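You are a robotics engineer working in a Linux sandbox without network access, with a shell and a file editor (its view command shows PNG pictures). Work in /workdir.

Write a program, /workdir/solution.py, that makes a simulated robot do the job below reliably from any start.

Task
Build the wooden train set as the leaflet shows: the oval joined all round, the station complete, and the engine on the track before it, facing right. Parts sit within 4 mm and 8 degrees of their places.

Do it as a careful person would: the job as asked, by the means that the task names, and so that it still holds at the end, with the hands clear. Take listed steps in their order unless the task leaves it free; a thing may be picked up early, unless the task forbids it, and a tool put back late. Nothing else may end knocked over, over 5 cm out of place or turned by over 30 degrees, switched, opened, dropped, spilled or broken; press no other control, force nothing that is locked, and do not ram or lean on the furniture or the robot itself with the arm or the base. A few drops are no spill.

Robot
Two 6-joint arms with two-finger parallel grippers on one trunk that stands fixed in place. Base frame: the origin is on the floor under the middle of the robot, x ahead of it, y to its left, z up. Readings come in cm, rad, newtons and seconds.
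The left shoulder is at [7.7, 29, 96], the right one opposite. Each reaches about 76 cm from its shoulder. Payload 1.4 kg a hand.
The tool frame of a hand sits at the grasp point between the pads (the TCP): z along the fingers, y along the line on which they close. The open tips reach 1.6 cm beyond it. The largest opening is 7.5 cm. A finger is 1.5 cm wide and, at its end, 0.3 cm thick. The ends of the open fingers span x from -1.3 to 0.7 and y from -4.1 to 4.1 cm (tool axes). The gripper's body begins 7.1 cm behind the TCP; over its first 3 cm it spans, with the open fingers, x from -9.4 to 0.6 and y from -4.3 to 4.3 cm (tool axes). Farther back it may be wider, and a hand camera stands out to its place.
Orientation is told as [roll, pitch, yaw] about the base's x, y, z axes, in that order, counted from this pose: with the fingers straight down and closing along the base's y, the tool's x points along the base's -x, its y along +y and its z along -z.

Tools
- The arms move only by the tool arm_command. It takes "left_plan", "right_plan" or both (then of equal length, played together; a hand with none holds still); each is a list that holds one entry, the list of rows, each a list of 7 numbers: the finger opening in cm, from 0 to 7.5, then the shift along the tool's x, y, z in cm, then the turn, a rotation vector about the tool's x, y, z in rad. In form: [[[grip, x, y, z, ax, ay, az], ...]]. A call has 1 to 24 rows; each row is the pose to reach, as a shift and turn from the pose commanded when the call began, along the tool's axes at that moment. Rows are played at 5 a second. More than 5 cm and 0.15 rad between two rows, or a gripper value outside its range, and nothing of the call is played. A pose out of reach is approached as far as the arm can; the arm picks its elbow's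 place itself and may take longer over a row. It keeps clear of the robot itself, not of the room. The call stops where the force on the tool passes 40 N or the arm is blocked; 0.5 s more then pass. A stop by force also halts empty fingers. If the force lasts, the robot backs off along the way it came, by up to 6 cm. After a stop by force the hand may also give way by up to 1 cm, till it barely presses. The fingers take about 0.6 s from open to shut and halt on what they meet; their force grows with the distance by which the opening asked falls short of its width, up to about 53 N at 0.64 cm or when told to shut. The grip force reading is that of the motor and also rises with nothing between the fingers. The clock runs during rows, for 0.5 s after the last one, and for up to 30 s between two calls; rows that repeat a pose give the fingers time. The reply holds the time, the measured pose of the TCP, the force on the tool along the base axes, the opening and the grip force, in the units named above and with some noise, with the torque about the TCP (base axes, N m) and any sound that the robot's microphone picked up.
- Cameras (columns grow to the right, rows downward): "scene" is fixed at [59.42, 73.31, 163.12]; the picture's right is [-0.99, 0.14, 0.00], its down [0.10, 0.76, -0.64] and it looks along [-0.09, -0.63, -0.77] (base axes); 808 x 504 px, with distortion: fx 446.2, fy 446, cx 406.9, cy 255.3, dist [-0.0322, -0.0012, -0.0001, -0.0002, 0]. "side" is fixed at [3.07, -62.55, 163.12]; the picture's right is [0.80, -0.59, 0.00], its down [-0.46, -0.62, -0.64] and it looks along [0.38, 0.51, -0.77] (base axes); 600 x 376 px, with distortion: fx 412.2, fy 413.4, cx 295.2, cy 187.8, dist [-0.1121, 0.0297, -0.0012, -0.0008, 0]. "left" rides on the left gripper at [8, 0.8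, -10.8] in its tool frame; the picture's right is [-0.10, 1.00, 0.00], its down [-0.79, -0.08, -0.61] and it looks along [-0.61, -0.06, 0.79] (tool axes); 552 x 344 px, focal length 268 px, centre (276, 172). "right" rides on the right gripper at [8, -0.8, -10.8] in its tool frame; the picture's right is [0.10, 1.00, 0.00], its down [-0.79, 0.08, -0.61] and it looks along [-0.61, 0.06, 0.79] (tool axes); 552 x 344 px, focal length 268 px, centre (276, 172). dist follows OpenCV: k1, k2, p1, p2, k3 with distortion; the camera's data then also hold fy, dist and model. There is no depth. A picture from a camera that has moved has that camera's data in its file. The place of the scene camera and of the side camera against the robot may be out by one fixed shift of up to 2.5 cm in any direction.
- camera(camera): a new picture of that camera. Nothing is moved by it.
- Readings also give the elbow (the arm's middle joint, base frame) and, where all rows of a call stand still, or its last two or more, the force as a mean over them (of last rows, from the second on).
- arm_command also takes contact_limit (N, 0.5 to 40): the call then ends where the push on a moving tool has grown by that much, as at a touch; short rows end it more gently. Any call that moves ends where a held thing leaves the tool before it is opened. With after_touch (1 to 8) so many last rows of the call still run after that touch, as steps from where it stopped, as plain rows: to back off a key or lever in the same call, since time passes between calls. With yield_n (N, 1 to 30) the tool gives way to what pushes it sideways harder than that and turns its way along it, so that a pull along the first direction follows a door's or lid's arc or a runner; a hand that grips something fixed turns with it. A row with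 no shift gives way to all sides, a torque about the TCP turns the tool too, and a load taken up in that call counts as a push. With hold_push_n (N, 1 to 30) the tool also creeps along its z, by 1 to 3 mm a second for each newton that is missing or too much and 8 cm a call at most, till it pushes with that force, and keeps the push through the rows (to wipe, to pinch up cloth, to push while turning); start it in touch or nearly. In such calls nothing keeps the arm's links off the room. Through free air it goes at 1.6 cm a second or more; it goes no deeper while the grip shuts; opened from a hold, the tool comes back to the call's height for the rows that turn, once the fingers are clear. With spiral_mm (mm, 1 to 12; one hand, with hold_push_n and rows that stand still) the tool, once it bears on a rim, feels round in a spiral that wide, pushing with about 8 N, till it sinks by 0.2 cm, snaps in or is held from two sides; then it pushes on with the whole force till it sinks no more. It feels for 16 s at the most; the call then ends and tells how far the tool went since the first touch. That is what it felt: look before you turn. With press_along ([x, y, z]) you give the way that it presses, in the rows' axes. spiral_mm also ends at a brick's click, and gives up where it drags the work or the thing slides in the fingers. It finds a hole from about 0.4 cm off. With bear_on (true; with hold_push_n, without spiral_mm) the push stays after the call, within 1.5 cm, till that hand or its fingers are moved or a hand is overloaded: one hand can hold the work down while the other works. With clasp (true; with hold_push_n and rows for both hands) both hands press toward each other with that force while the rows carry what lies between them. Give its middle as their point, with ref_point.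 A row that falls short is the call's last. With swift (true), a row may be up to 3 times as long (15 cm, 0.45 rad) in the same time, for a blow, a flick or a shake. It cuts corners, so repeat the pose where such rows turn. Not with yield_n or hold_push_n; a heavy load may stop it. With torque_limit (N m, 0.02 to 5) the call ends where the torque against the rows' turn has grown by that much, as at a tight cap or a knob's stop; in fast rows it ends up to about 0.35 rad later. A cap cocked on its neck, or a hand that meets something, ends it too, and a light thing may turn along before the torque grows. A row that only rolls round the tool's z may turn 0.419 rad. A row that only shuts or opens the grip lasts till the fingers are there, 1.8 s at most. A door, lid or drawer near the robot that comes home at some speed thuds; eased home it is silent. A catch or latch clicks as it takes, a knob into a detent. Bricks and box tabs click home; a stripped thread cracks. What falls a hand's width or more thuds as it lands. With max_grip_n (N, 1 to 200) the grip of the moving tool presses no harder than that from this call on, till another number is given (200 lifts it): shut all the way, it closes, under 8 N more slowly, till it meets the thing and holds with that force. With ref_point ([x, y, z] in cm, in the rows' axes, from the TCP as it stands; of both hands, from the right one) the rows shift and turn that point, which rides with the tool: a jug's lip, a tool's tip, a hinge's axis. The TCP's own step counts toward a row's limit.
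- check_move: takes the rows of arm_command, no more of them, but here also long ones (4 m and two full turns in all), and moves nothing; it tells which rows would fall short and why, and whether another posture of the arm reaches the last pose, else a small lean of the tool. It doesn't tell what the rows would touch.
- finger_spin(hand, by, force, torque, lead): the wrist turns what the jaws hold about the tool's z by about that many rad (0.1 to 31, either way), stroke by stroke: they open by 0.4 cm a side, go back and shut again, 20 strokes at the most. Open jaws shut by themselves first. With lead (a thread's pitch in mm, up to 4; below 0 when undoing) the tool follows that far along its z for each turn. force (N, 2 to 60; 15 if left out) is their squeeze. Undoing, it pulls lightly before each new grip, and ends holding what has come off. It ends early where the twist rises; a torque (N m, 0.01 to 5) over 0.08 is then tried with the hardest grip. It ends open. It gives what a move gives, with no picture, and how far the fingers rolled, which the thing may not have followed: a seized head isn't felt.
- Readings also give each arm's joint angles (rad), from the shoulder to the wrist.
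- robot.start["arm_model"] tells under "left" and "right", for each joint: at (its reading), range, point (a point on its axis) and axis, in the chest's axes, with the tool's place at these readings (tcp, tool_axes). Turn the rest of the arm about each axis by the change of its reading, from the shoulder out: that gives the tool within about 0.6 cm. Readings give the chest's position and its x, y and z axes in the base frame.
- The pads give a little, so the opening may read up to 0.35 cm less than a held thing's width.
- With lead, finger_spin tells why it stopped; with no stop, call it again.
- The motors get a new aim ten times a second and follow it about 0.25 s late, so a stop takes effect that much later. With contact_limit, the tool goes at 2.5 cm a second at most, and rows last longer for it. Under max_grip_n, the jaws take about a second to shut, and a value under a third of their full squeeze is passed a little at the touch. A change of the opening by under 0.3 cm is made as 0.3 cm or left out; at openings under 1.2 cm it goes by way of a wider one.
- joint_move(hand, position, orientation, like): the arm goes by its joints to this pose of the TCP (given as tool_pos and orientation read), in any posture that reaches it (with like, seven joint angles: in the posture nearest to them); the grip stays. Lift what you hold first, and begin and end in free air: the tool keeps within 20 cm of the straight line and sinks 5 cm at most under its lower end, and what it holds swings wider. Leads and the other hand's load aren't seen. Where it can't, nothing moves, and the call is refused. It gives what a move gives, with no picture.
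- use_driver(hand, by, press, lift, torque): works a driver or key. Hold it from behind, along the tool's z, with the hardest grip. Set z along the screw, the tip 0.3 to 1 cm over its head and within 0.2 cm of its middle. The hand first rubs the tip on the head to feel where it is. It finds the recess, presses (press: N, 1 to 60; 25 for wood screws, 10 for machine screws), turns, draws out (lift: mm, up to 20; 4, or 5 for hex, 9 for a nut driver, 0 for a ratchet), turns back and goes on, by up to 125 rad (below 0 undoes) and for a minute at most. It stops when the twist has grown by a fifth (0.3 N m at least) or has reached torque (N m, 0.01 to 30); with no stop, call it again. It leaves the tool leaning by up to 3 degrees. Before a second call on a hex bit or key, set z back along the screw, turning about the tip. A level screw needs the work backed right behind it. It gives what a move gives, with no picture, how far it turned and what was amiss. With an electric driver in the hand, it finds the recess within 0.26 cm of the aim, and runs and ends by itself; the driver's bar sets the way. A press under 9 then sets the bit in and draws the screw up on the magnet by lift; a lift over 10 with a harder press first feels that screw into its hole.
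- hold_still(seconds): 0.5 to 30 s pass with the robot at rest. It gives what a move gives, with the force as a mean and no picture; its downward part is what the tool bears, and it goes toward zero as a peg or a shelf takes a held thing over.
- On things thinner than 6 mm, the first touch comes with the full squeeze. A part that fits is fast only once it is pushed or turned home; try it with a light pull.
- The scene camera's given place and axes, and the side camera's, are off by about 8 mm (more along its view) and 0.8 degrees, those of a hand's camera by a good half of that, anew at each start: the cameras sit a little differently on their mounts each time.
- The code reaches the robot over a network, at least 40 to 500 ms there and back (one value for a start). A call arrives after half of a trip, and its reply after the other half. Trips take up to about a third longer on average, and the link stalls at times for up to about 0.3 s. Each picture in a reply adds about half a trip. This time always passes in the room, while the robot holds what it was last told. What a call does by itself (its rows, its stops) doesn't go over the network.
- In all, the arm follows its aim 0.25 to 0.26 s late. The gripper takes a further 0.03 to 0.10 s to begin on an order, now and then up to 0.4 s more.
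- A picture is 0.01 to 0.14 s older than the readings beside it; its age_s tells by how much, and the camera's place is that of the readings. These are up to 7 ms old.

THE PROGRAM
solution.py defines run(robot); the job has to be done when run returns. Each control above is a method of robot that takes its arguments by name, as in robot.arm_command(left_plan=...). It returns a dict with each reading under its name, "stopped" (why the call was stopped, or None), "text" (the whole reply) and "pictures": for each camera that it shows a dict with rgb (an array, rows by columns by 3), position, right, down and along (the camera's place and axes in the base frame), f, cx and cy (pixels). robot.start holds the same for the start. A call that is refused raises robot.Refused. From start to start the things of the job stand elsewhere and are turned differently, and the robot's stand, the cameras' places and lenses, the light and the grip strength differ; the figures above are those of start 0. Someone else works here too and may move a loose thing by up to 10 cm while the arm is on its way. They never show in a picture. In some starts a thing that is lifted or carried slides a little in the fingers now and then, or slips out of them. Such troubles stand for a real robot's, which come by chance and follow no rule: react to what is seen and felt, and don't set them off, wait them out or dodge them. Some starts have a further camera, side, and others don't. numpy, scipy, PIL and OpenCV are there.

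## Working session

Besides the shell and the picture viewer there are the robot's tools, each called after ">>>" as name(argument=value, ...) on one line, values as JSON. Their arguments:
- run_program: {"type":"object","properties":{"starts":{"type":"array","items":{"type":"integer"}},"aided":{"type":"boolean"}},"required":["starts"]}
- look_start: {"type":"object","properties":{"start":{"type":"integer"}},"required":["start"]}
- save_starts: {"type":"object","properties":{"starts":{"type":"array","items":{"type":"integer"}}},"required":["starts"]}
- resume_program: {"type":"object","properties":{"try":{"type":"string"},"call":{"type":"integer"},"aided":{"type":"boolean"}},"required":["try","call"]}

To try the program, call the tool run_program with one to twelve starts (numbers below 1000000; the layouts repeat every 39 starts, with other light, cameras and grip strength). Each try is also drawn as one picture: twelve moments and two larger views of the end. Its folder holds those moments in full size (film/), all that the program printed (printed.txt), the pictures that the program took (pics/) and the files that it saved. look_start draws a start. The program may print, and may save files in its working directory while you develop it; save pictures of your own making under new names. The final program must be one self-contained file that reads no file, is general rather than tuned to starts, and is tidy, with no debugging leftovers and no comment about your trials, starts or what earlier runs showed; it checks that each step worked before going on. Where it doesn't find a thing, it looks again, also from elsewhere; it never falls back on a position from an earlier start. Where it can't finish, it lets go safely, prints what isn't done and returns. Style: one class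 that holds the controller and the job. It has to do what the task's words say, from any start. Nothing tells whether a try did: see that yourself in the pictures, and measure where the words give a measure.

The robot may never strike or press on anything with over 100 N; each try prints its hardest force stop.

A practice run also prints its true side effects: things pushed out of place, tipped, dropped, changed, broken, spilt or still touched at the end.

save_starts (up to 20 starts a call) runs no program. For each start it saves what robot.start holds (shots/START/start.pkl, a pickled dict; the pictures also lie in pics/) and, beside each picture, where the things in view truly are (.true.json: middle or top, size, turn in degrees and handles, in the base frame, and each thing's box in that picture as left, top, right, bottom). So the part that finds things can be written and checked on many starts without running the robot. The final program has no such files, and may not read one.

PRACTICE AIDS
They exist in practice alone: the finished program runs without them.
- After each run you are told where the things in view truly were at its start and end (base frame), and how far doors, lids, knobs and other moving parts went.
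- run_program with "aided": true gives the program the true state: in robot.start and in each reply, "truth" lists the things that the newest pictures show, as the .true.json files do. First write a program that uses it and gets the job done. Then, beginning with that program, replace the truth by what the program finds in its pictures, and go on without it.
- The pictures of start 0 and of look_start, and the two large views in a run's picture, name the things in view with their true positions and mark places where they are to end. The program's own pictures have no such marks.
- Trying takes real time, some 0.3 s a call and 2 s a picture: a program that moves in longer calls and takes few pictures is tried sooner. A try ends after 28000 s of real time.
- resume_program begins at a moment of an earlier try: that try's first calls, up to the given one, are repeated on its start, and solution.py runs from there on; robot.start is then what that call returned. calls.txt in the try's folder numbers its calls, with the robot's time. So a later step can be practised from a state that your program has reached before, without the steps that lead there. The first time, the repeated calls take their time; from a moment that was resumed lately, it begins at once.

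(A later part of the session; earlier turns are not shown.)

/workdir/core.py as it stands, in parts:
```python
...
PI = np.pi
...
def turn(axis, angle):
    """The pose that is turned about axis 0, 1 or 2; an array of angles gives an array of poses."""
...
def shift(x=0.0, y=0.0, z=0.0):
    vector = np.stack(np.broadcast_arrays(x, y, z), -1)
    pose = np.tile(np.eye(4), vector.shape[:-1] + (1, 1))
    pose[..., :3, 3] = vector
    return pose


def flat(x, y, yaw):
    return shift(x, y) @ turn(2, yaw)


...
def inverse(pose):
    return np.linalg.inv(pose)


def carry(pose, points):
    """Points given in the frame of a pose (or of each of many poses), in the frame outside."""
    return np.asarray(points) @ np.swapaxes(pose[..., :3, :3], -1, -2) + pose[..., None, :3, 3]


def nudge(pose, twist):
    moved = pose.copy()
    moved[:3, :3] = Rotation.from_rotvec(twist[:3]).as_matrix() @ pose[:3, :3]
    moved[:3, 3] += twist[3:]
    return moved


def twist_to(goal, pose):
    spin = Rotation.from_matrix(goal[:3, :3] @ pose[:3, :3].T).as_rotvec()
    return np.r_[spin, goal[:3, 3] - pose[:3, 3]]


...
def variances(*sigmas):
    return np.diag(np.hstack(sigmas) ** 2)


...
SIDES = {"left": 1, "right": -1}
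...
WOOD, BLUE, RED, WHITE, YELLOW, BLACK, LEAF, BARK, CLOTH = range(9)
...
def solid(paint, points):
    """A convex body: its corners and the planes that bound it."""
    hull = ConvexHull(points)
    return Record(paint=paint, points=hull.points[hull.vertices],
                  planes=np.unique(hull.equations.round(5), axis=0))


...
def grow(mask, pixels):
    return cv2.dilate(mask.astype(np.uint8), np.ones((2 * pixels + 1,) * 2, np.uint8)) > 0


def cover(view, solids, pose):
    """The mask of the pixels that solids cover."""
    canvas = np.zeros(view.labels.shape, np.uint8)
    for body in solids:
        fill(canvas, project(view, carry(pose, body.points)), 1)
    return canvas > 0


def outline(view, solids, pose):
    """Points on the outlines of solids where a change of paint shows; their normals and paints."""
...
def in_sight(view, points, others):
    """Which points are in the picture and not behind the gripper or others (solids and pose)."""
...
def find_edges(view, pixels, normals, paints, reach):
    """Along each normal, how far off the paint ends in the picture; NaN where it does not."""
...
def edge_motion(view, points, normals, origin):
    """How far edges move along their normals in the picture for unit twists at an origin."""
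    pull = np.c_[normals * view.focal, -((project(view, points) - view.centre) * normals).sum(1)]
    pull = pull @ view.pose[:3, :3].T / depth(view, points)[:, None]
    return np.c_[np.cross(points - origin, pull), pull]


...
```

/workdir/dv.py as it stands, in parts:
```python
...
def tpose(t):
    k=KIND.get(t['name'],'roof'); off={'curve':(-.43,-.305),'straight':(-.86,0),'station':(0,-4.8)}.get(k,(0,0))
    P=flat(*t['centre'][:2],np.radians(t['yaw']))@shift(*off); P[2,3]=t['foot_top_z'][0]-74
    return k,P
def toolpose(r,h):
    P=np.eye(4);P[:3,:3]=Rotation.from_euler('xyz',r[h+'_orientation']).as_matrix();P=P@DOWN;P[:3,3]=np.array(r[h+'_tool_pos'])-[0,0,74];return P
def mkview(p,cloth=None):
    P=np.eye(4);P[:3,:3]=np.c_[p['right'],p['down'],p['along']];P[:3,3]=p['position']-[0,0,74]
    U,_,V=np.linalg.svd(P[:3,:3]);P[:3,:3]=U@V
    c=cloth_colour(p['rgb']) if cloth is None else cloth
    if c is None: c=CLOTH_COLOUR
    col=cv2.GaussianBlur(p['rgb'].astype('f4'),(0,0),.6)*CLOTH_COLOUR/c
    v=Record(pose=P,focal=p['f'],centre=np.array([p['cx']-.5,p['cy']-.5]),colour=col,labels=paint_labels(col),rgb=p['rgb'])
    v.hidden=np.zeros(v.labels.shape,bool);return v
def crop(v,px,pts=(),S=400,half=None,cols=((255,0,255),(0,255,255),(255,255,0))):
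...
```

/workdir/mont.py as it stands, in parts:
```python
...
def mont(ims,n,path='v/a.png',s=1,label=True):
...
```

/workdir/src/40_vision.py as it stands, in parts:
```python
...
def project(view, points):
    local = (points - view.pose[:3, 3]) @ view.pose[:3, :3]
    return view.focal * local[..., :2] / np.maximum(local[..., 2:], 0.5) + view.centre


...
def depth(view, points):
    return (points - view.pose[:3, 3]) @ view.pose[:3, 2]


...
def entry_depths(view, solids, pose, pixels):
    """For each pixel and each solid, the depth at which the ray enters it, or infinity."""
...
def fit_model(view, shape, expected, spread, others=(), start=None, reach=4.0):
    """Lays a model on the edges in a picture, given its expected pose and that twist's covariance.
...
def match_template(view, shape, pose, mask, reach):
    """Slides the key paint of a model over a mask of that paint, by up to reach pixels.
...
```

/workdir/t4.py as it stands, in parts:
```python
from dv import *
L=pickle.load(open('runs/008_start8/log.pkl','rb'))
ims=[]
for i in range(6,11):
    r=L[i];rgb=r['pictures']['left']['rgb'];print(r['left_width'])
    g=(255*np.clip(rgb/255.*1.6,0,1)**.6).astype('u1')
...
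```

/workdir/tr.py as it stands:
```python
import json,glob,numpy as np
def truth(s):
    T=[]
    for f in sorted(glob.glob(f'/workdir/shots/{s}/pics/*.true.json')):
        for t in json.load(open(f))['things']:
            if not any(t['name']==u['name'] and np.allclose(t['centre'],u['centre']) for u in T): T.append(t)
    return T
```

View /workdir/v/a.png

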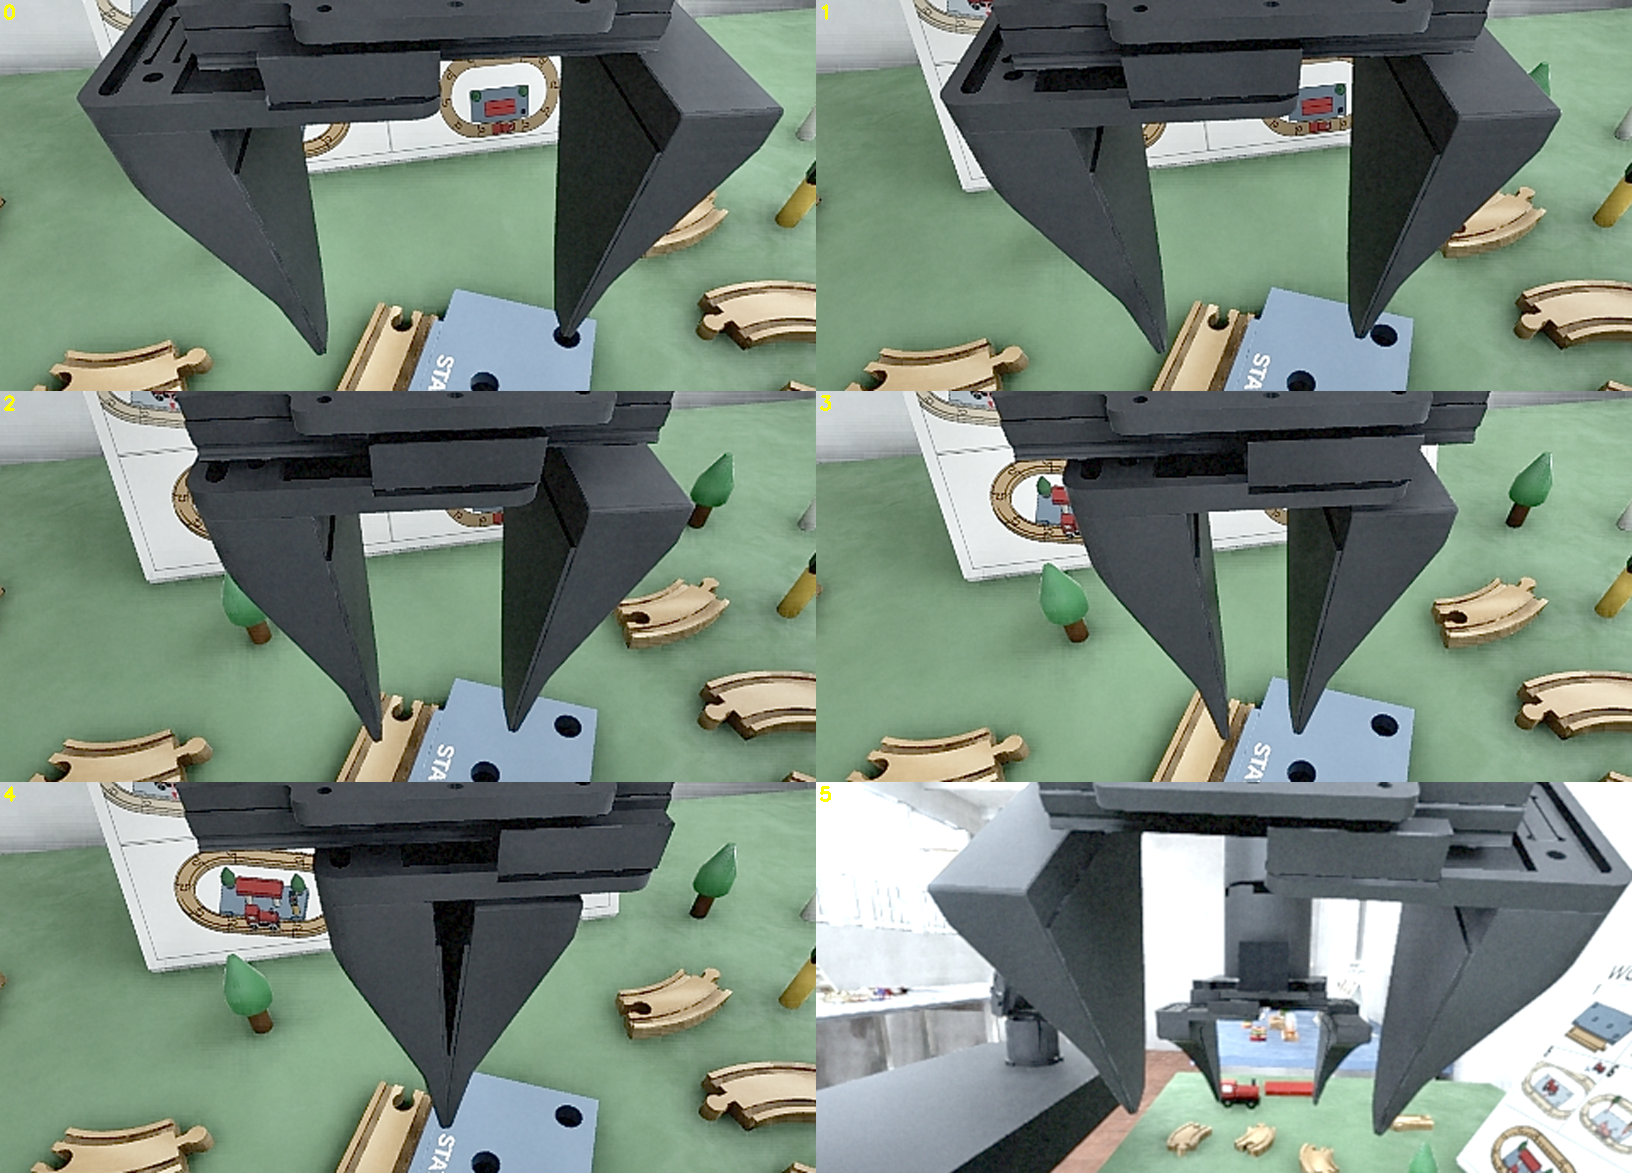

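```bash
cd /workdir && cat > t5.py <<'E'
from dv import *
from scipy.ndimage import map_coordinates
L=pickle.load(open('runs/008_start8/log.pkl','rb'))
V=[];W=[]
for i in range(6,10):
    r=L[i];v=mkview(r['pictures']['left']);v.pose=inverse(toolpose(r,'left'))@v.pose;V.append(v);W.append(r['left_width'])
print(V[0].pose)
C=V[0].pose[:3,3]
def edges(v,phi):
    t=np.arange(-.75,.75,.0005);d=np.c_[-np.sin(phi)+0*t,t,np.cos(phi)+0*t]
    px=project(v,v.pose[:3,3]+10*d);g=map_coordinates(v.colour[...,1],[px[:,1],px[:,0]],order=1)
    b=map_coordinates(v.colour[...,2],[px[:,1],px[:,0]],order=1)
    dark=g<72
    from scipy.ndimage import label,find_objects
    lb,n=label(dark);S=[s[0] for s in find_objects(lb)]
    out=[]
    for sg in (1,-1):
        w=W[V.index(v)] if False else v.w
        tt=(sg*(w/2+.2)-C[1])/13
        S2=sorted(S,key=lambda s:max(0,t[s.start]-tt,tt-t[s.stop-1])-.3*(t[s.stop-1]-t[s.start]))
        if not S2: return [np.nan]*4
        s=S2[0];e=[]
        for k,dr in ((s.start,-1),(s.stop-1,1)):
            gr=dr*(np.roll(g,-6)-np.roll(g,6));j=k-15+np.argmax(gr[max(k-15,0):k+15]);e.append(t[min(j,len(t)-1)])
        out+=e if sg>0 else e[::-1]
    return out
for v,w in zip(V,W): v.w=w
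for phi in np.radians(np.arange(31,66,1.0)):
    E=np.array([edges(v,phi) for v in V]);s='%.0f '%np.degrees(phi)
    for k,(sg,nm) in enumerate(((1,'in+'),(1,'out+'),(-1,'in-'),(-1,'out-'))):
        if not np.isfinite(E[:,k]).all(): continue
        a,b=np.polyfit(sg*np.array(W)/2,E[:,k],1);rho=1/a;y=b*rho+C[1]
        res=np.std(E[:,k]-a*sg*np.array(W)/2-b)*268
        s+=' | %s x%6.2f y%6.2f z%6.2f (%.1f)'%(nm,C[0]-rho*np.sin(phi),y,C[2]+rho*np.cos(phi),res)
    print(s)
E
python3 t5.py
```

```text
[[ -0.098  -0.787  -0.609   8.042]
 [  0.995  -0.078  -0.06    0.718]
 [ -0.001  -0.611   0.791 -10.938]
 [  0.      0.      0.      1.   ]]
31  | in+ x  0.88 y -0.28 z  0.98 (8.2) | out+ x -0.19 y  0.38 z  2.75 (7.2) | in- x -0.14 y -0.60 z  2.68 (1.4) | out- x  1.08 y -0.50 z  0.64 (0.8)
32  | in+ x  0.61 y -0.40 z  0.96 (8.3) | out+ x  0.11 y  0.32 z  1.76 (4.6) | in- x  0.28 y -0.34 z  1.48 (0.1) | out- x  1.24 y -0.58 z -0.05 (3.9)
33  | in+ x -0.54 y -0.36 z  2.28 (2.9) | out+ x  0.52 y  0.13 z  0.64 (0.1) | in- x -0.06 y -0.37 z  1.53 (0.2) | out- x  0.94 y -0.71 z -0.01 (0.6)
34  | in+ x -0.18 y -0.40 z  1.25 (0.1) | out+ x  0.58 y  0.20 z  0.12 (0.2) | in- x -0.36 y -0.37 z  1.52 (0.1) | out- x  0.75 y -0.88 z -0.13 (0.1)
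35  | in+ x -0.52 y -0.36 z  1.29 (0.3) | out+ x  0.61 y  0.27 z -0.33 (0.2) | in- x -0.53 y -0.36 z  1.30 (0.2) | out- x  0.80 y -0.92 z -0.60 (0.4)
36  | in+ x -0.88 y -0.32 z  1.35 (0.1) | out+ x  0.59 y  0.34 z -0.68 (0.1) | in- x -0.63 y -0.33 z  1.00 (0.2) | out- x  0.80 y -0.98 z -0.97 (0.2)
37  | in+ x -0.94 y -0.36 z  0.98 (0.1) | out+ x  0.59 y  0.41 z -1.05 (0.1) | in- x -0.86 y -0.35 z  0.87 (0.3) | out- x  0.84 y -1.05 z -1.37 (0.1)
38  | in+ x -1.15 y -0.36 z  0.83 (0.2) | out+ x  0.48 y  0.55 z -1.26 (0.1) | in- x -1.07 y -0.36 z  0.72 (0.1) | out- x  0.81 y -1.19 z -1.68 (0.3)
39  | in+ x -1.26 y -0.37 z  0.55 (0.2) | out+ x  0.56 y  0.66 z -1.70 (0.1) | in- x -1.26 y -0.38 z  0.55 (0.1) | out- x  0.85 y -1.32 z -2.05 (0.2)
40  | in+ x -1.46 y -0.37 z  0.39 (0.1) | out+ x  0.55 y  0.80 z -2.01 (0.2) | in- x -1.41 y -0.37 z  0.33 (0.3) | out- x  1.19 y -1.26 z -2.77 (1.3)
41  | in+ x -1.58 y -0.38 z  0.13 (0.2) | out+ x  0.56 y  0.93 z -2.33 (0.1) | in- x -1.57 y -0.36 z  0.12 (0.2) | out- x  2.08 y -1.10 z -4.08 (16.6)
42  | in+ x -1.78 y -0.37 z -0.03 (0.2) | out+ x  0.54 y  1.06 z -2.61 (0.3) | in- x -1.76 y -0.38 z -0.05 (0.1) | out- x  0.96 y -1.65 z -3.07 (0.9)
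43  | in+ x -1.97 y -0.36 z -0.20 (0.1) | out+ x  0.55 y  1.17 z -2.90 (0.2) | in- x -1.87 y -0.38 z -0.30 (0.2) | out- x  1.35 y -1.52 z -3.76 (1.8)
44  | in+ x -2.15 y -0.34 z -0.38 (0.1) | out+ x  0.46 y  1.33 z -3.09 (0.2) | in- x -2.07 y -0.40 z -0.47 (0.2) | out- x  0.96 y -1.86 z -3.61 (0.6)
45  | in+ x -2.37 y -0.33 z -0.53 (0.2) | out+ x  0.52 y  1.42 z -3.41 (0.2) | in- x -2.23 y -0.42 z -0.66 (0.1) | out- x  0.76 y -2.15 z -3.66 (2.3)
46  | in+ x -2.57 y -0.32 z -0.69 (0.1) | out+ x  0.50 y  1.54 z -3.66 (0.3) | in- x -2.37 y -0.42 z -0.88 (0.1) | out- x  0.90 y -2.11 z -4.04 (0.1)
47  | in+ x -2.65 y -0.32 z -0.97 (0.2) | out+ x  0.48 y  1.64 z -3.89 (0.2) | in- x -2.57 y -0.44 z -1.04 (0.0) | out- x  0.89 y -2.22 z -4.27 (0.3)
48  | in+ x -2.90 y -0.31 z -1.09 (0.1) | out+ x  0.52 y  1.72 z -4.17 (0.2) | in- x -2.77 y -0.46 z -1.20 (0.1) | out- x  0.91 y -2.30 z -4.51 (0.3)
49  | in+ x -3.03 y -0.30 z -1.32 (0.1) | out+ x  0.50 y  1.84 z -4.38 (0.3) | in- x -2.90 y -0.46 z -1.43 (0.2) | out- x  0.89 y -2.41 z -4.72 (0.3)
50  | in+ x -3.20 y -0.29 z -1.51 (0.2) | out+ x  0.54 y  1.91 z -4.64 (0.2) | in- x -3.07 y -0.48 z -1.61 (0.2) | out- x  0.93 y -2.48 z -4.97 (0.4)
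51  | in+ x -3.31 y -0.29 z -1.74 (0.2) | out+ x  0.51 y  1.99 z -4.84 (0.1) | in- x -3.25 y -0.49 z -1.79 (0.1) | out- x 10.24 y  3.85 z-12.72 (119.6)
52  | in+ x -3.58 y -0.27 z -1.86 (0.2) | out+ x  0.47 y  2.06 z -5.02 (0.2) | in- x -3.39 y -0.50 z -2.01 (0.2) | out- x 10.24 y  3.88 z-12.66 (121.3)
53  | in+ x -3.68 y -0.26 z -2.10 (0.3) | out+ x  0.41 y  2.14 z -5.18 (0.2) | in- x -3.54 y -0.51 z -2.21 (0.2) | out- x 10.24 y  3.91 z-12.60 (122.5)
54  | in+ x -3.85 y -0.25 z -2.29 (0.3) | out+ x  0.36 y  2.18 z -5.35 (0.3) | in- x -3.74 y -0.53 z -2.38 (0.1) | out- x 10.26 y  3.92 z-12.55 (123.4)
55  | in+ x -4.16 y -0.23 z -2.39 (0.2) | out+ x  0.40 y  2.15 z -5.59 (0.2) | in- x -3.96 y -0.57 z -2.53 (0.2) | out- x 10.25 y  3.95 z-12.48 (125.5)
56  | in+ x -4.32 y -0.24 z -2.60 (0.9) | out+ x  0.33 y  2.19 z -5.74 (0.1) | in- x -4.22 y -0.60 z -2.67 (0.3) | out- x  9.50 y  3.03 z-11.92 (88.0)
57  | in+ x -4.46 y -0.22 z -2.82 (0.3) | out+ x -0.24 y  2.57 z -5.56 (1.2) | in- x -3.86 y -0.37 z -3.21 (2.5) | out- x  9.52 y  3.01 z-11.90 (83.2)
58  | in+ x -5.31 y -0.18 z -2.60 (0.5) | out+ x -2.45 y  3.87 z -4.38 (6.0) | in- x -3.58 y -0.18 z -3.68 (5.6) | out- x 10.36 y  3.93 z-12.39 (124.5)
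59  | in+ x  3.02 y -3.85 z -7.92 (28.1) | out+ x -0.27 y  2.56 z -5.95 (1.1) | in- x  3.27 y  4.33 z -8.07 (72.6) | out- x 10.06 y  3.52 z-12.15 (81.9)
60  | in+ x  2.67 y -3.94 z -7.84 (26.9) | out+ x  0.19 y  2.27 z -6.41 (0.3) | in- x  3.06 y  4.35 z -8.06 (73.7) | out- x-21.97 y-14.62 z  6.39 (44.8)
61  | in+ x  2.48 y -3.91 z -7.85 (26.0) | out+ x -1.10 y  3.06 z -5.87 (3.5) | in- x  3.45 y  4.33 z -8.39 (72.0) | out- x-16.01 y-10.66 z  2.39 (47.8)
62  | in+ x  2.39 y -3.80 z -7.93 (26.2) | out+ x  0.34 y  2.18 z -6.84 (0.1) | in- x  4.87 y  3.19 z -9.25 (44.2) | out- x -1.96 y -3.57 z -5.62 (3.1)
63  | in+ x  2.11 y -3.83 z -7.91 (25.2) | out+ x  0.23 y  2.19 z -6.96 (0.1) | in- x  4.83 y  3.20 z -9.30 (44.0) | out- x -2.15 y -3.43 z -5.75 (2.4)
64  | in+ x  1.77 y -3.88 z -7.88 (23.8) | out+ x -0.17 y  2.22 z -6.93 (0.8) | in- x  4.75 y  3.18 z -9.33 (43.6) | out- x -2.69 y -3.49 z -5.71 (2.3)
65  | in+ x 31.59 y 13.38 z-21.92 (4.4) | out+ x -4.56 y  4.39 z -5.06 (7.0) | in- x 20.65 y -2.95 z-16.82 (7.0) | out- x-15.51 y-11.94 z  0.04 (4.4)
```

```bash
cd /workdir && cat > shape.py <<'E'
# generic shape fitter: builder(params)->[(paint,points)], views with free poses
from dv import *
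import core
def lat(profile,pose=np.eye(4)):
    a=np.arange(20)*PI/10
    return carry(pose,np.vstack([np.c_[1.008*r*np.cos(a),1.008*r*np.sin(a),z+0*a] for r,z in profile]))
def blk(xs,ys,zs,b=0.):
    c=np.array(list(product(xs,ys,zs)),float);i=b*np.sign(c.mean(0)-c);return np.vstack([c+i*(1-a) for a in np.eye(3)])
def outl(view,solids,pose):
    out=[]
    p,n,pa=outline(view,[Record(paint=b.paint,points=b.points,planes=b.planes) for b in solids],pose)
    loc=carry(inverse(pose),p)
    d=np.array([np.abs((loc@b.planes[:,:3].T+b.planes[:,3]).max(1))+10*(pa!=b.paint)+0.01*np.abs((project(view,carry(pose,b.points))@n.T).max(0)-(project(view,p)*n).sum(1)) for b in solids])
    return p,n,pa,d.argmin(0)
def fit_shape(build,P0,S0,views,poses,sig,reaches=(4,3,2,2,1.6,1.6),keep=None,verbose=True):
    names=list(P0);x=np.array([P0[k] for k in names],float);x0=x.copy();s=np.array([S0.get(k,S0['*']) for k in names])
    poses0=[p.copy() for p in poses];poses=[p.copy() for p in poses];N=len(x)
    for reach in reaches:
        data=[]
        for v,P in zip(views,poses):
            sol=[solid(pa,pts) for pa,pts in build(dict(zip(names,x)),v)]
            p,n,pa,own=outl(v,sol,P);ok=in_sight(v,p,())
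            if keep: ok&=keep(carry(inverse(P),p),v)
            p,n,pa,own=p[ok],n[ok],pa[ok],own[ok];px=project(v,p);off=find_edges(v,px,n,pa,reach);ok=np.isfinite(off)
            data.append((px[ok]+off[ok,None]*n[ok],n[ok],own[ok],p[ok]))
        for it in range(3):
            H=np.diag(1/s**2);g=(x0-x)/s**2;back=[];allr=[]
            for v,P,Pz,(m,n,own,p) in zip(views,poses,poses0,data):
                def res(x):
                    r=np.zeros(len(m))
                    for i,(pa,pts) in enumerate(build(dict(zip(names,x)),v)):
                        k=own==i
                        if k.any(): r[k]=(project(v,carry(P,pts))@n[k].T).max(0)
                    return (m*n).sum(1)-r
                r=res(x);A=np.array([(r-res(x+.01*e))/.01 for e in np.eye(N)]).T;B=edge_motion(v,p,n,P[:3,3]);allr.append(r)
                w=1/(1+(r/max(.35,reach/4))**2)**2/.4**2
                Hb=B.T@(w[:,None]*B)+np.diag(1/np.array(sig)**2);gb=B.T@(w*r)-twist_to(P,Pz)/np.array(sig)**2;C=A.T@(w[:,None]*B)
                H+=A.T@(w[:,None]*A)-C@np.linalg.solve(Hb,C.T);g+=A.T@(w*r)-C@np.linalg.solve(Hb,gb);back.append((Hb,gb,C))
            dx=np.linalg.solve(H,g);x+=dx
            poses=[nudge(P,np.linalg.solve(Hb,gb-C.T@dx)) for P,(Hb,gb,C) in zip(poses,back)]
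        r=np.concatenate(allr)
        if verbose: print('reach',reach,'n',len(r),'mad %.3f'%np.median(abs(r)),'in %.2f'%(abs(r)<.7).mean())
    sd=np.sqrt(np.diag(np.linalg.inv(H)))
    print(', '.join('%s=%.3f(%.2f)'%t for t in zip(names,x,sd)))
    return dict(zip(names,x)),poses,data
E
cat > t6.py <<'E'
from shape import *
L=pickle.load(open('runs/008_start8/log.pkl','rb'))
V=[];P=[]
def add(r,h):
    v=mkview(r['pictures'][h]);v.pose=inverse(toolpose(r,h))@v.pose;v.w=r[h+'_width'];v.h=h;V.append(v)
for i in range(6,10): add(L[i],'left')
for s in range(0,24):
    d=pickle.load(open(f'shots/{s}/start.pkl','rb'))
    for h in SIDES: add(d,h)
Z=(None,0.9,-0.9,-2.6,-4.6)
P0=dict(z0=1.6,f0=.5,f=.65,b0=-.3,b1=-.9,b2=-2.55,b3=-4.2,g1=0,g2=.05,g3=.17,o0=.25,o1=.4,o2=.7,o3=1.35,o4=2.15)
def build(p,v):
    S=[(p['z0'],p['b0'],p['f0'],0,p['o0'])]+[(Z[i],p.get('b%d'%i,-6.2),p['f'],p.get('g%d'%i,.3),p['o%d'%i]) for i in range(1,5)]
    return [(BLACK,np.array([(x,sd*(v.w/2+y),z) for z,b,f,g,o in pair for x,y in ((b,g),(f,g),(f,o),(b,g+.2))])) for sd in (-1,1) for pair in zip(S,S[1:])]
from scipy.optimize import least_squares
# coarse: slide model over dark mask
for v in V:
    dark=(v.labels==BLACK).astype('f4')-.5;best=None
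    for dz in np.arange(-2.5,2.6,.25):
        Q=shift(*(v.pose[:3,2]*dz));c=cover(v,[solid(pa,pt) for pa,pt in build(P0,v)],Q);c[215:]=0
        t=(2.*c-grow(c,5));t[215:]=0;t=t[90:215,90:-90].astype('f4')
        sc=cv2.matchTemplate(dark[30:275,20:-20],t,cv2.TM_CCORR)/abs(t).sum();j=np.unravel_index(sc.argmax(),sc.shape)
        if best is None or sc.max()>best[0]: best=(sc.max(),dz,j[1]-70,j[0]-60)
    _,dz,du,dvv=best;P.append(shift(*(v.pose[:3,:3]@[du*13/268,dvv*13/268,dz])))
p,P,data=fit_shape(build,P0,{'*':.3,'g1':.01},V,P,[.012]*3+[1.5]*3,reaches=(6,4,3,2,1.6,1.6),keep=lambda q,v:(q[:,2]>-4.2)&(q[:,0]>-4))
T=np.array([twist_to(Q,np.eye(4)) for Q in P])
print(T[:4]);print('L',T[4::2].mean(0),T[4::2].std(0));print('R',T[5::2].mean(0),T[5::2].std(0))
pickle.dump((p,P),open('fing.pkl','wb'))
ims=[]
for i in (0,3,4,5,8,9):
    v=V[i];q,n,pa=outline(v,[solid(a,b) for a,b in build(p,v)],P[i]);px=project(v,q)
    ims.append(crop(v,px[px[:,1]<230],[px,data[i][0]],S=540))
mont(ims,3)
E
time python3 t6.py
```

```text
reach 6 n 12993 mad 0.256 in 0.86
reach 4 n 12645 mad 0.306 in 0.64
reach 3 n 12742 mad 0.289 in 0.84
reach 2 n 12025 mad 0.310 in 0.77
reach 1.6 n 12548 mad 0.333 in 0.83
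reach 1.6 n 11976 mad 0.263 in 0.89
z0=1.184(0.01), f0=0.254(0.01), f=0.089(0.01), b0=-0.351(0.28), b1=-0.859(0.02), b2=-3.057(0.01), b3=-4.163(0.02), g1=-0.042(0.00), g2=0.102(0.00), g3=0.152(0.00), o0=0.307(0.01), o1=0.446(0.00), o2=0.757(0.01), o3=1.412(0.01), o4=2.214(0.01)
[[-0.004 -0.001  0.015  0.414 -0.36   0.291]
 [-0.006 -0.001  0.01   0.405 -0.337  0.314]
 [-0.005 -0.001  0.013  0.366 -0.328  0.337]
 [-0.004  0.003  0.01   0.215 -0.372  0.504]]
L [-0.003 -0.003  0.002  0.263 -0.066  0.268] [0.004 0.006 0.004 0.339 0.349 0.461]
R [ 0.004 -0.004 -0.001  0.423 -0.059  0.395] [0.006 0.005 0.004 0.377 0.301 0.459]
real	0m15.399s
user	0m14.576s
sys	0m0.453s
```

View /workdir/v/a.png

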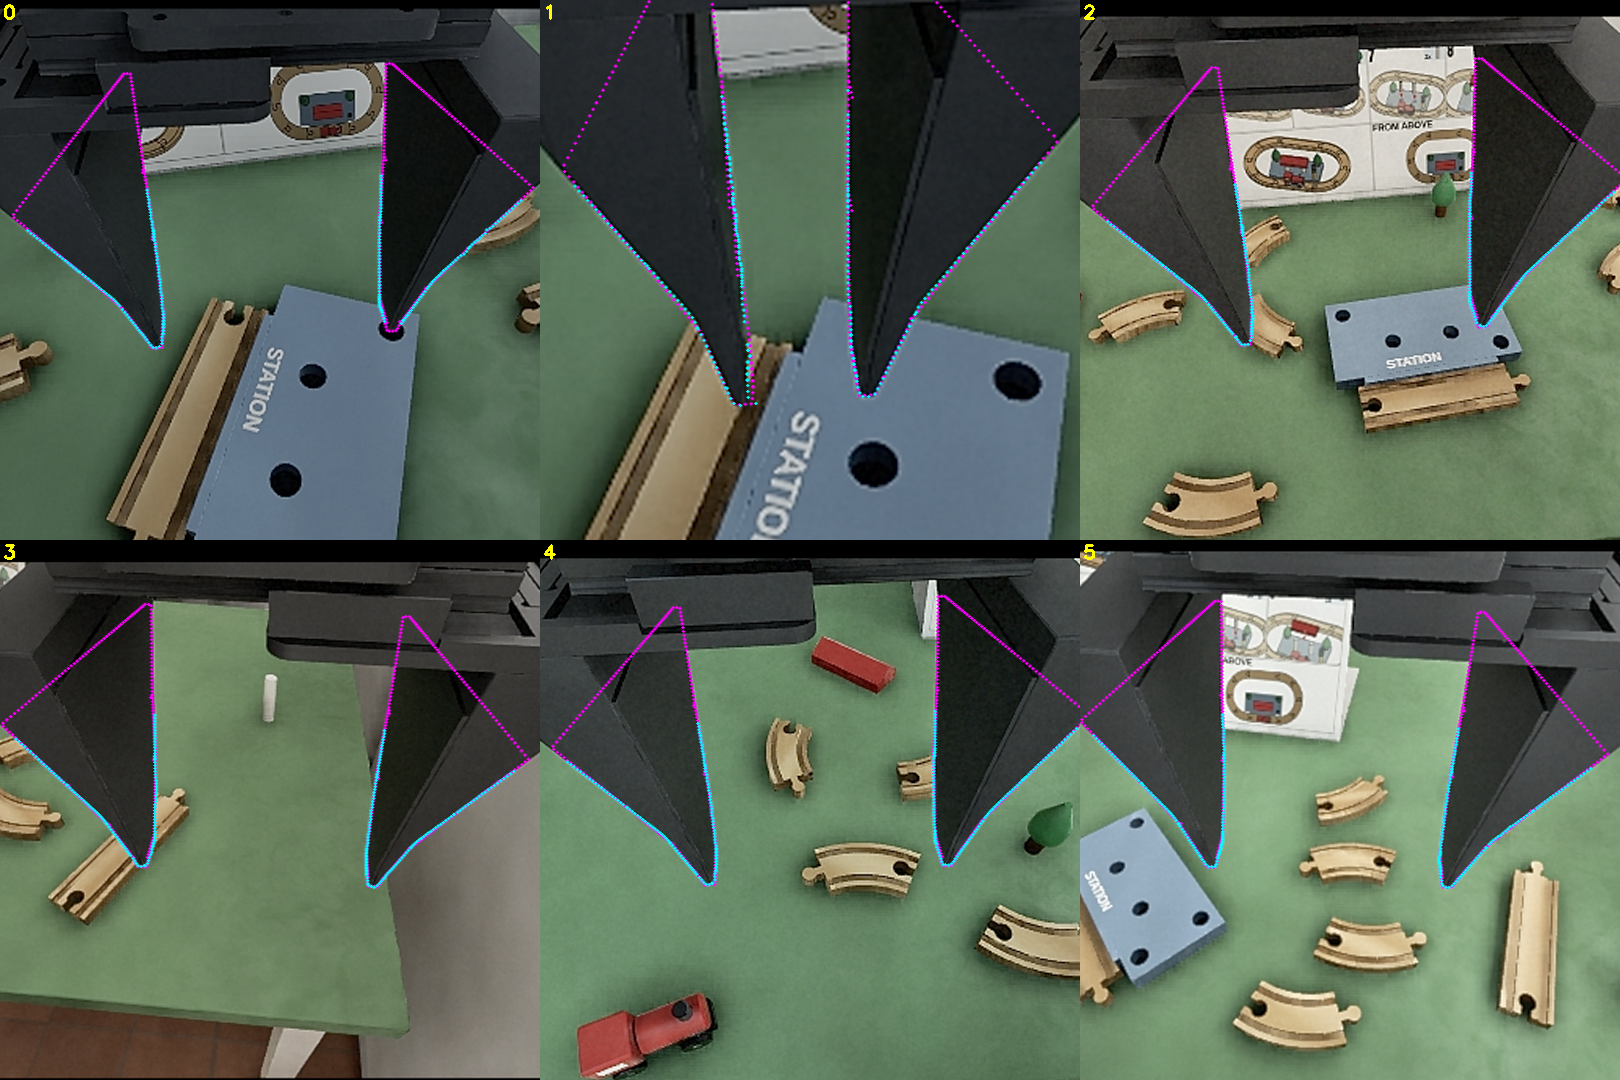

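```bash
cd /workdir && python3 - <<'E'
s=open('shape.py').read()
a=s.index('def outl');b=s.index('def fit_shape')
s=s[:a]+'''def outl(view,bodies,pose):
    sol=[solid(pa,pts) for pa,pts in bodies];F=[];base=0
    for k,(pa,pts) in enumerate(bodies):
        px=project(view,carry(pose,pts));ring=cv2.convexHull(px.astype('f4'),returnPoints=False).ravel();ring=np.r_[ring,ring[0]]
        sp=np.diff(px[ring],axis=0);ln=np.linalg.norm(sp,axis=1)+1e-9;en=np.cumsum(ln);mk=np.arange(1.,en[-1],1.5);sd=np.searchsorted(en,mk)
        F.append(np.c_[ring[sd]+base,ring[sd+1]+base,(en[sd]-mk)/ln[sd],sp[sd][:,::-1]*[1,-1]/ln[sd,None],np.full(len(sd),k)]);base+=len(pts)
    F=np.vstack(F);A=np.vstack([b[1] for b in bodies]);i,j,w,n,own=F[:,0].astype(int),F[:,1].astype(int),F[:,2:3],F[:,3:5],F[:,5].astype(int)
    p=carry(pose,w*A[i]+(1-w)*A[j]);paints=np.array([b[0] for b in bodies]);px=project(view,p);oth=own[:,None]!=np.arange(len(sol))
    before=entry_depths(view,sol,pose,px)<depth(view,p)[:,None]-.04;beside=np.isfinite(entry_depths(view,sol,pose,px+1.5*n))
    k=~(oth&(before|beside&(paints==paints[own,None]))).any(1)
    return p[k],n[k],paints[own[k]],F[k,:3]
'''+s[b:]
s=s.replace('''            sol=[solid(pa,pts) for pa,pts in build(dict(zip(names,x)),v)]
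            p,n,pa,own=outl(v,sol,P)''','''            p,n,pa,own=outl(v,build(dict(zip(names,x)),v),P)''')
a=s.index('                    r=np.zeros(len(m))');b=s.index('                r=res(x);A')
s=s[:a]+'''                    A=np.vstack([b[1] for b in build(dict(zip(names,x)),v)]);w=own[:,2:]
                    return ((m-project(v,carry(P,w*A[own[:,0].astype(int)]+(1-w)*A[own[:,1].astype(int)])))*n).sum(1)
'''+s[b:]
open('shape.py','w').write(s)
E
sed -i 's/range(0,24)/range(0,40)/; s/\[.012\]\*3+\[1.5\]\*3/[.006]*3+[.4]*3/' t6.py
sed -i "s/^p,P,data=fit_shape(build,P0,{'\*':.3,'g1':.01},V,P,/p,P,data=fit_shape(build,P0,{'*':.3,'g1':.01},V,P,/" t6.py
sed -i 's/poses0=\[p.copy() for p in poses\]/poses0=[p.copy() for p in (prior or poses)]/; s/keep=None,verbose=True/keep=None,verbose=True,prior=None/' shape.py
sed -i 's/keep=lambda q,v/prior=[np.eye(4)]*len(V),keep=lambda q,v/' t6.py
time python3 t6.py
```

```text
reach 6 n 29164 mad 0.129 in 0.95
reach 4 n 28730 mad 0.099 in 0.96
reach 3 n 28852 mad 0.098 in 0.97
reach 2 n 28675 mad 0.099 in 0.96
reach 1.6 n 28412 mad 0.100 in 0.96
reach 1.6 n 28298 mad 0.101 in 0.96
z0=1.503(0.01), f0=0.561(0.04), f=0.482(0.04), b0=-0.463(0.04), b1=-1.067(0.04), b2=-2.674(0.04), b3=-4.419(0.05), g1=-0.014(0.00), g2=0.056(0.00), g3=0.221(0.01), o0=0.268(0.00), o1=0.459(0.00), o2=0.760(0.00), o3=1.456(0.00), o4=2.312(0.00)
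[[-0.004  0.002  0.011  0.106 -0.371 -0.03 ]
 [-0.005  0.003  0.009  0.1   -0.336 -0.017]
 [-0.005  0.004  0.006  0.084 -0.338 -0.012]
 [-0.003  0.003  0.01   0.032 -0.348 -0.049]]
L [-0.003  0.002 -0.001 -0.084 -0.052 -0.042] [0.004 0.005 0.004 0.473 0.312 0.475]
R [ 0.003  0.002  0.001  0.038 -0.013  0.102] [0.005 0.005 0.004 0.441 0.255 0.417]
real	0m20.574s
user	0m19.733s
sys	0m0.527s
```

```bash
cd /workdir && cat > t7.py <<'E'
from shape import *
L=pickle.load(open('runs/006_start0/log.pkl','rb'))
T=[tpose(t) for t in truth(0)]
def engine(p,v):
    B=[(BLACK,lat(((p['wr'],-p['ww']),(p['wr'],p['ww'])),shift(x*p['wx'],y*p['wy'],p['wr'])@turn(0,PI/2))) for x in(-1,1) for y in (-1,1)]
    B+=[(BLACK,blk((-3.6,3.6),(-p['cy'],p['cy']),(p['c0'],p['c1']),p['cb'])),(RED,blk((p['k0'],p['k1']),(-p['ky'],p['ky']),(p['kz0'],p['kz1']),p['kb'])),
        (RED,lat(((p['br']-p['bb'],p['b0']),(p['br'],p['b0']+p['bb']),(p['br'],p['b1']-p['bb']),(p['br']-p['bb'],p['b1'])),shift(z=p['bz'])@turn(1,PI/2))),
        (BLACK,lat(((p['hr'],p['bz']+p['br']-.05),(p['hr'],5.22),(p['hr']-.08,5.3)),shift(p['hx'])))]
    return B
P0=dict(wr=.9,ww=.2,wx=2.1,wy=1.3,cy=1.,c0=.7,c1=2.1,cb=.1,k0=-3.5,k1=-.8,ky=1.35,kz0=2.1,kz1=4.9,kb=.15,br=1.1,bb=.15,b0=-.7,b1=3.5,bz=3.15,hr=.45,hx=2.5)
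V=[];P=[]
for i in (14,15,16,17,18,19,20):
    r=L[i];v=mkview(r['pictures'][r['hand']]);Q=[P for k,P in T if k=='engine'][0];sh=MODELS['engine']
    sc,P1=match_template(v,sh,Q,v.labels==sh.key,30);f=fit_model(v,sh,P1,variances([.03,.03,.05],[1,1,1]),reach=6);V.append(v);P.append(f.pose)
p,P,data=fit_shape(engine,P0,{'*':.25,'ww':.02,'wy':.02,'cb':.05,'bb':.05,'kb':.08},V,P,[.03]*3+[1]*3,reaches=(5,4,3,3,2,2,1.6,1.6))
ims=[]
for i in (1,2,3,5,4,6):
    v=V[i];q,n,pa,_=outl(v,engine(p,v),P[i]);px=project(v,q)
    ims.append(crop(v,px,[px,data[i][0]],S=540))
mont(ims,3)
E
time python3 t7.py
```

```text
reach 5 n 1824 mad 0.199 in 0.86
reach 4 n 1884 mad 0.150 in 0.92
reach 3 n 1883 mad 0.137 in 0.93
reach 3 n 1882 mad 0.136 in 0.93
reach 2 n 1862 mad 0.131 in 0.94
reach 2 n 1856 mad 0.125 in 0.94
reach 1.6 n 1844 mad 0.123 in 0.94
reach 1.6 n 1882 mad 0.122 in 0.94
wr=0.987(0.00), ww=0.189(0.01), wx=2.117(0.01), wy=1.285(0.01), cy=0.911(0.01), c0=0.603(0.01), c1=2.078(0.03), cb=0.097(0.02), k0=-3.629(0.01), k1=-0.871(0.01), ky=1.397(0.00), kz0=2.115(0.01), kz1=4.704(0.01), kb=0.194(0.01), br=1.147(0.00), bb=0.169(0.01), b0=-0.649(0.01), b1=3.399(0.01), bz=2.999(0.01), hr=0.488(0.00), hx=2.292(0.01)
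real	0m3.468s
user	0m3.494s
sys	0m0.127s
```

View /workdir/v/a.png

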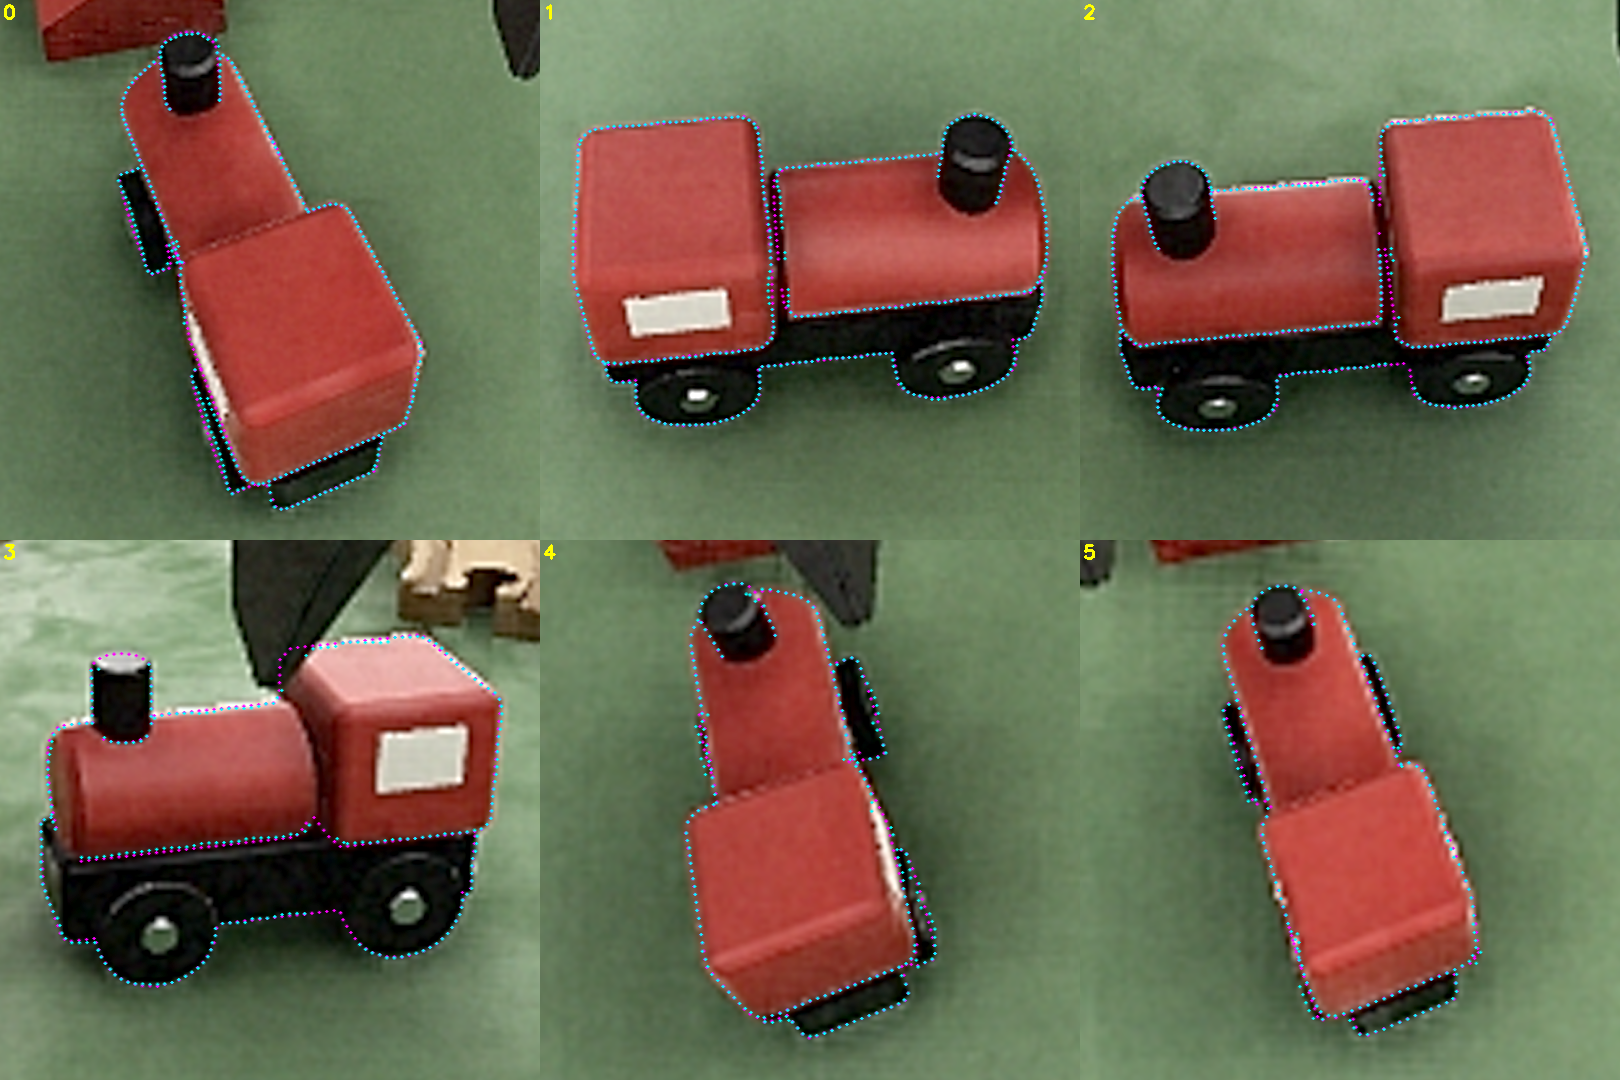

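```bash
cd /workdir && cat > t8.py <<'E'
from shape import *
L=pickle.load(open('runs/006_start0/log.pkl','rb'))
L8=pickle.load(open('runs/008_start8/log.pkl','rb'))
T=[tpose(t) for t in truth(0)]
ims=[]
def go(k,build,P0,S0,idx,Q,show,L=L):
    V=[];P=[];sh=MODELS[k]
    for i in idx:
        r=L[i];v=mkview(r['pictures'][r.get('hand','left')])
        sc,P1=match_template(v,sh,Q,v.labels==sh.key,30);f=fit_model(v,sh,P1,variances([.03,.03,.08],[1,1,1]),reach=6);V.append(v);P.append(f.pose)
    p,P,data=fit_shape(build,P0,S0,V,P,[.03,.03,.1]+[1]*3,reaches=(5,4,3,3,2,2,1.6,1.6),verbose=False)
    for i in show:
        v=V[i];q,n,pa,_=outl(v,build(p,v),P[i]);px=project(v,q)
        ims.append(crop(v,px,[px[::2],data[i][0][::2]],S=400))
def roof(p,v): return [(RED,np.array([(x,y,z) for x in (-4.8,4.8) for y,z in ((-p['w'],0),(-p['w'],p['e']),(0,p['h']),(p['w'],p['e']),(p['w'],0))]))]
go('roof',roof,dict(w=2.1,e=1.2,h=2.6),{'*':.3},(15,16,17,19,20),flat(48,45,.25),(0,1,2,3))
def sig(p,v): return [(YELLOW,lat(((p['r']-p['c'],0),(p['r'],p['c']),(p['r'],p['z0']+.05)))),(BLACK,blk((-p['x'],p['x']),(-p['y'],p['y']),(p['z0'],7),p['b']))]
go('signal',sig,dict(r=.75,c=.1,z0=4.4,x=.75,y=.7,b=.1),{'*':.2,'c':.05},(22,23,24,25),[P for k,P in T if k=='signal'][0],(0,1,2,3))
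def tree(p,v): return [(BARK,lat(((p['r']-.1,0),(p['r'],.1),(p['r'],p['z0']+.05)))),(LEAF,lat(((p['r0'],p['z0']),(p['r1'],p['z1']),(1.6,p['z2']),(p['r3'],p['z3']),(p['r4'],6.6))))]
go('tree',tree,dict(r=.75,z0=2.4,r0=1.0,r1=1.45,z1=2.7,z2=3.4,r3=1.3,z3=4.5,r4=.3),{'*':.2},(22,23,24,26,27),[P for k,P in T if k=='tree'][1],(0,1,3,4))
mont(ims,4)
E
time python3 t8.py
```

```text
w=2.098(0.01), e=1.221(0.02), h=2.599(0.01)
r=0.738(0.01), c=0.115(0.04), z0=4.040(0.03), x=0.736(0.01), y=0.745(0.01), b=0.131(0.02)
r=0.691(0.01), z0=2.371(0.07), r0=0.893(0.17), r1=1.374(0.02), z1=2.600(0.04), z2=3.302(0.08), r3=1.352(0.05), z3=4.212(0.09), r4=0.216(0.03)
real	0m1.939s
user	0m1.900s
sys	0m0.156s
```

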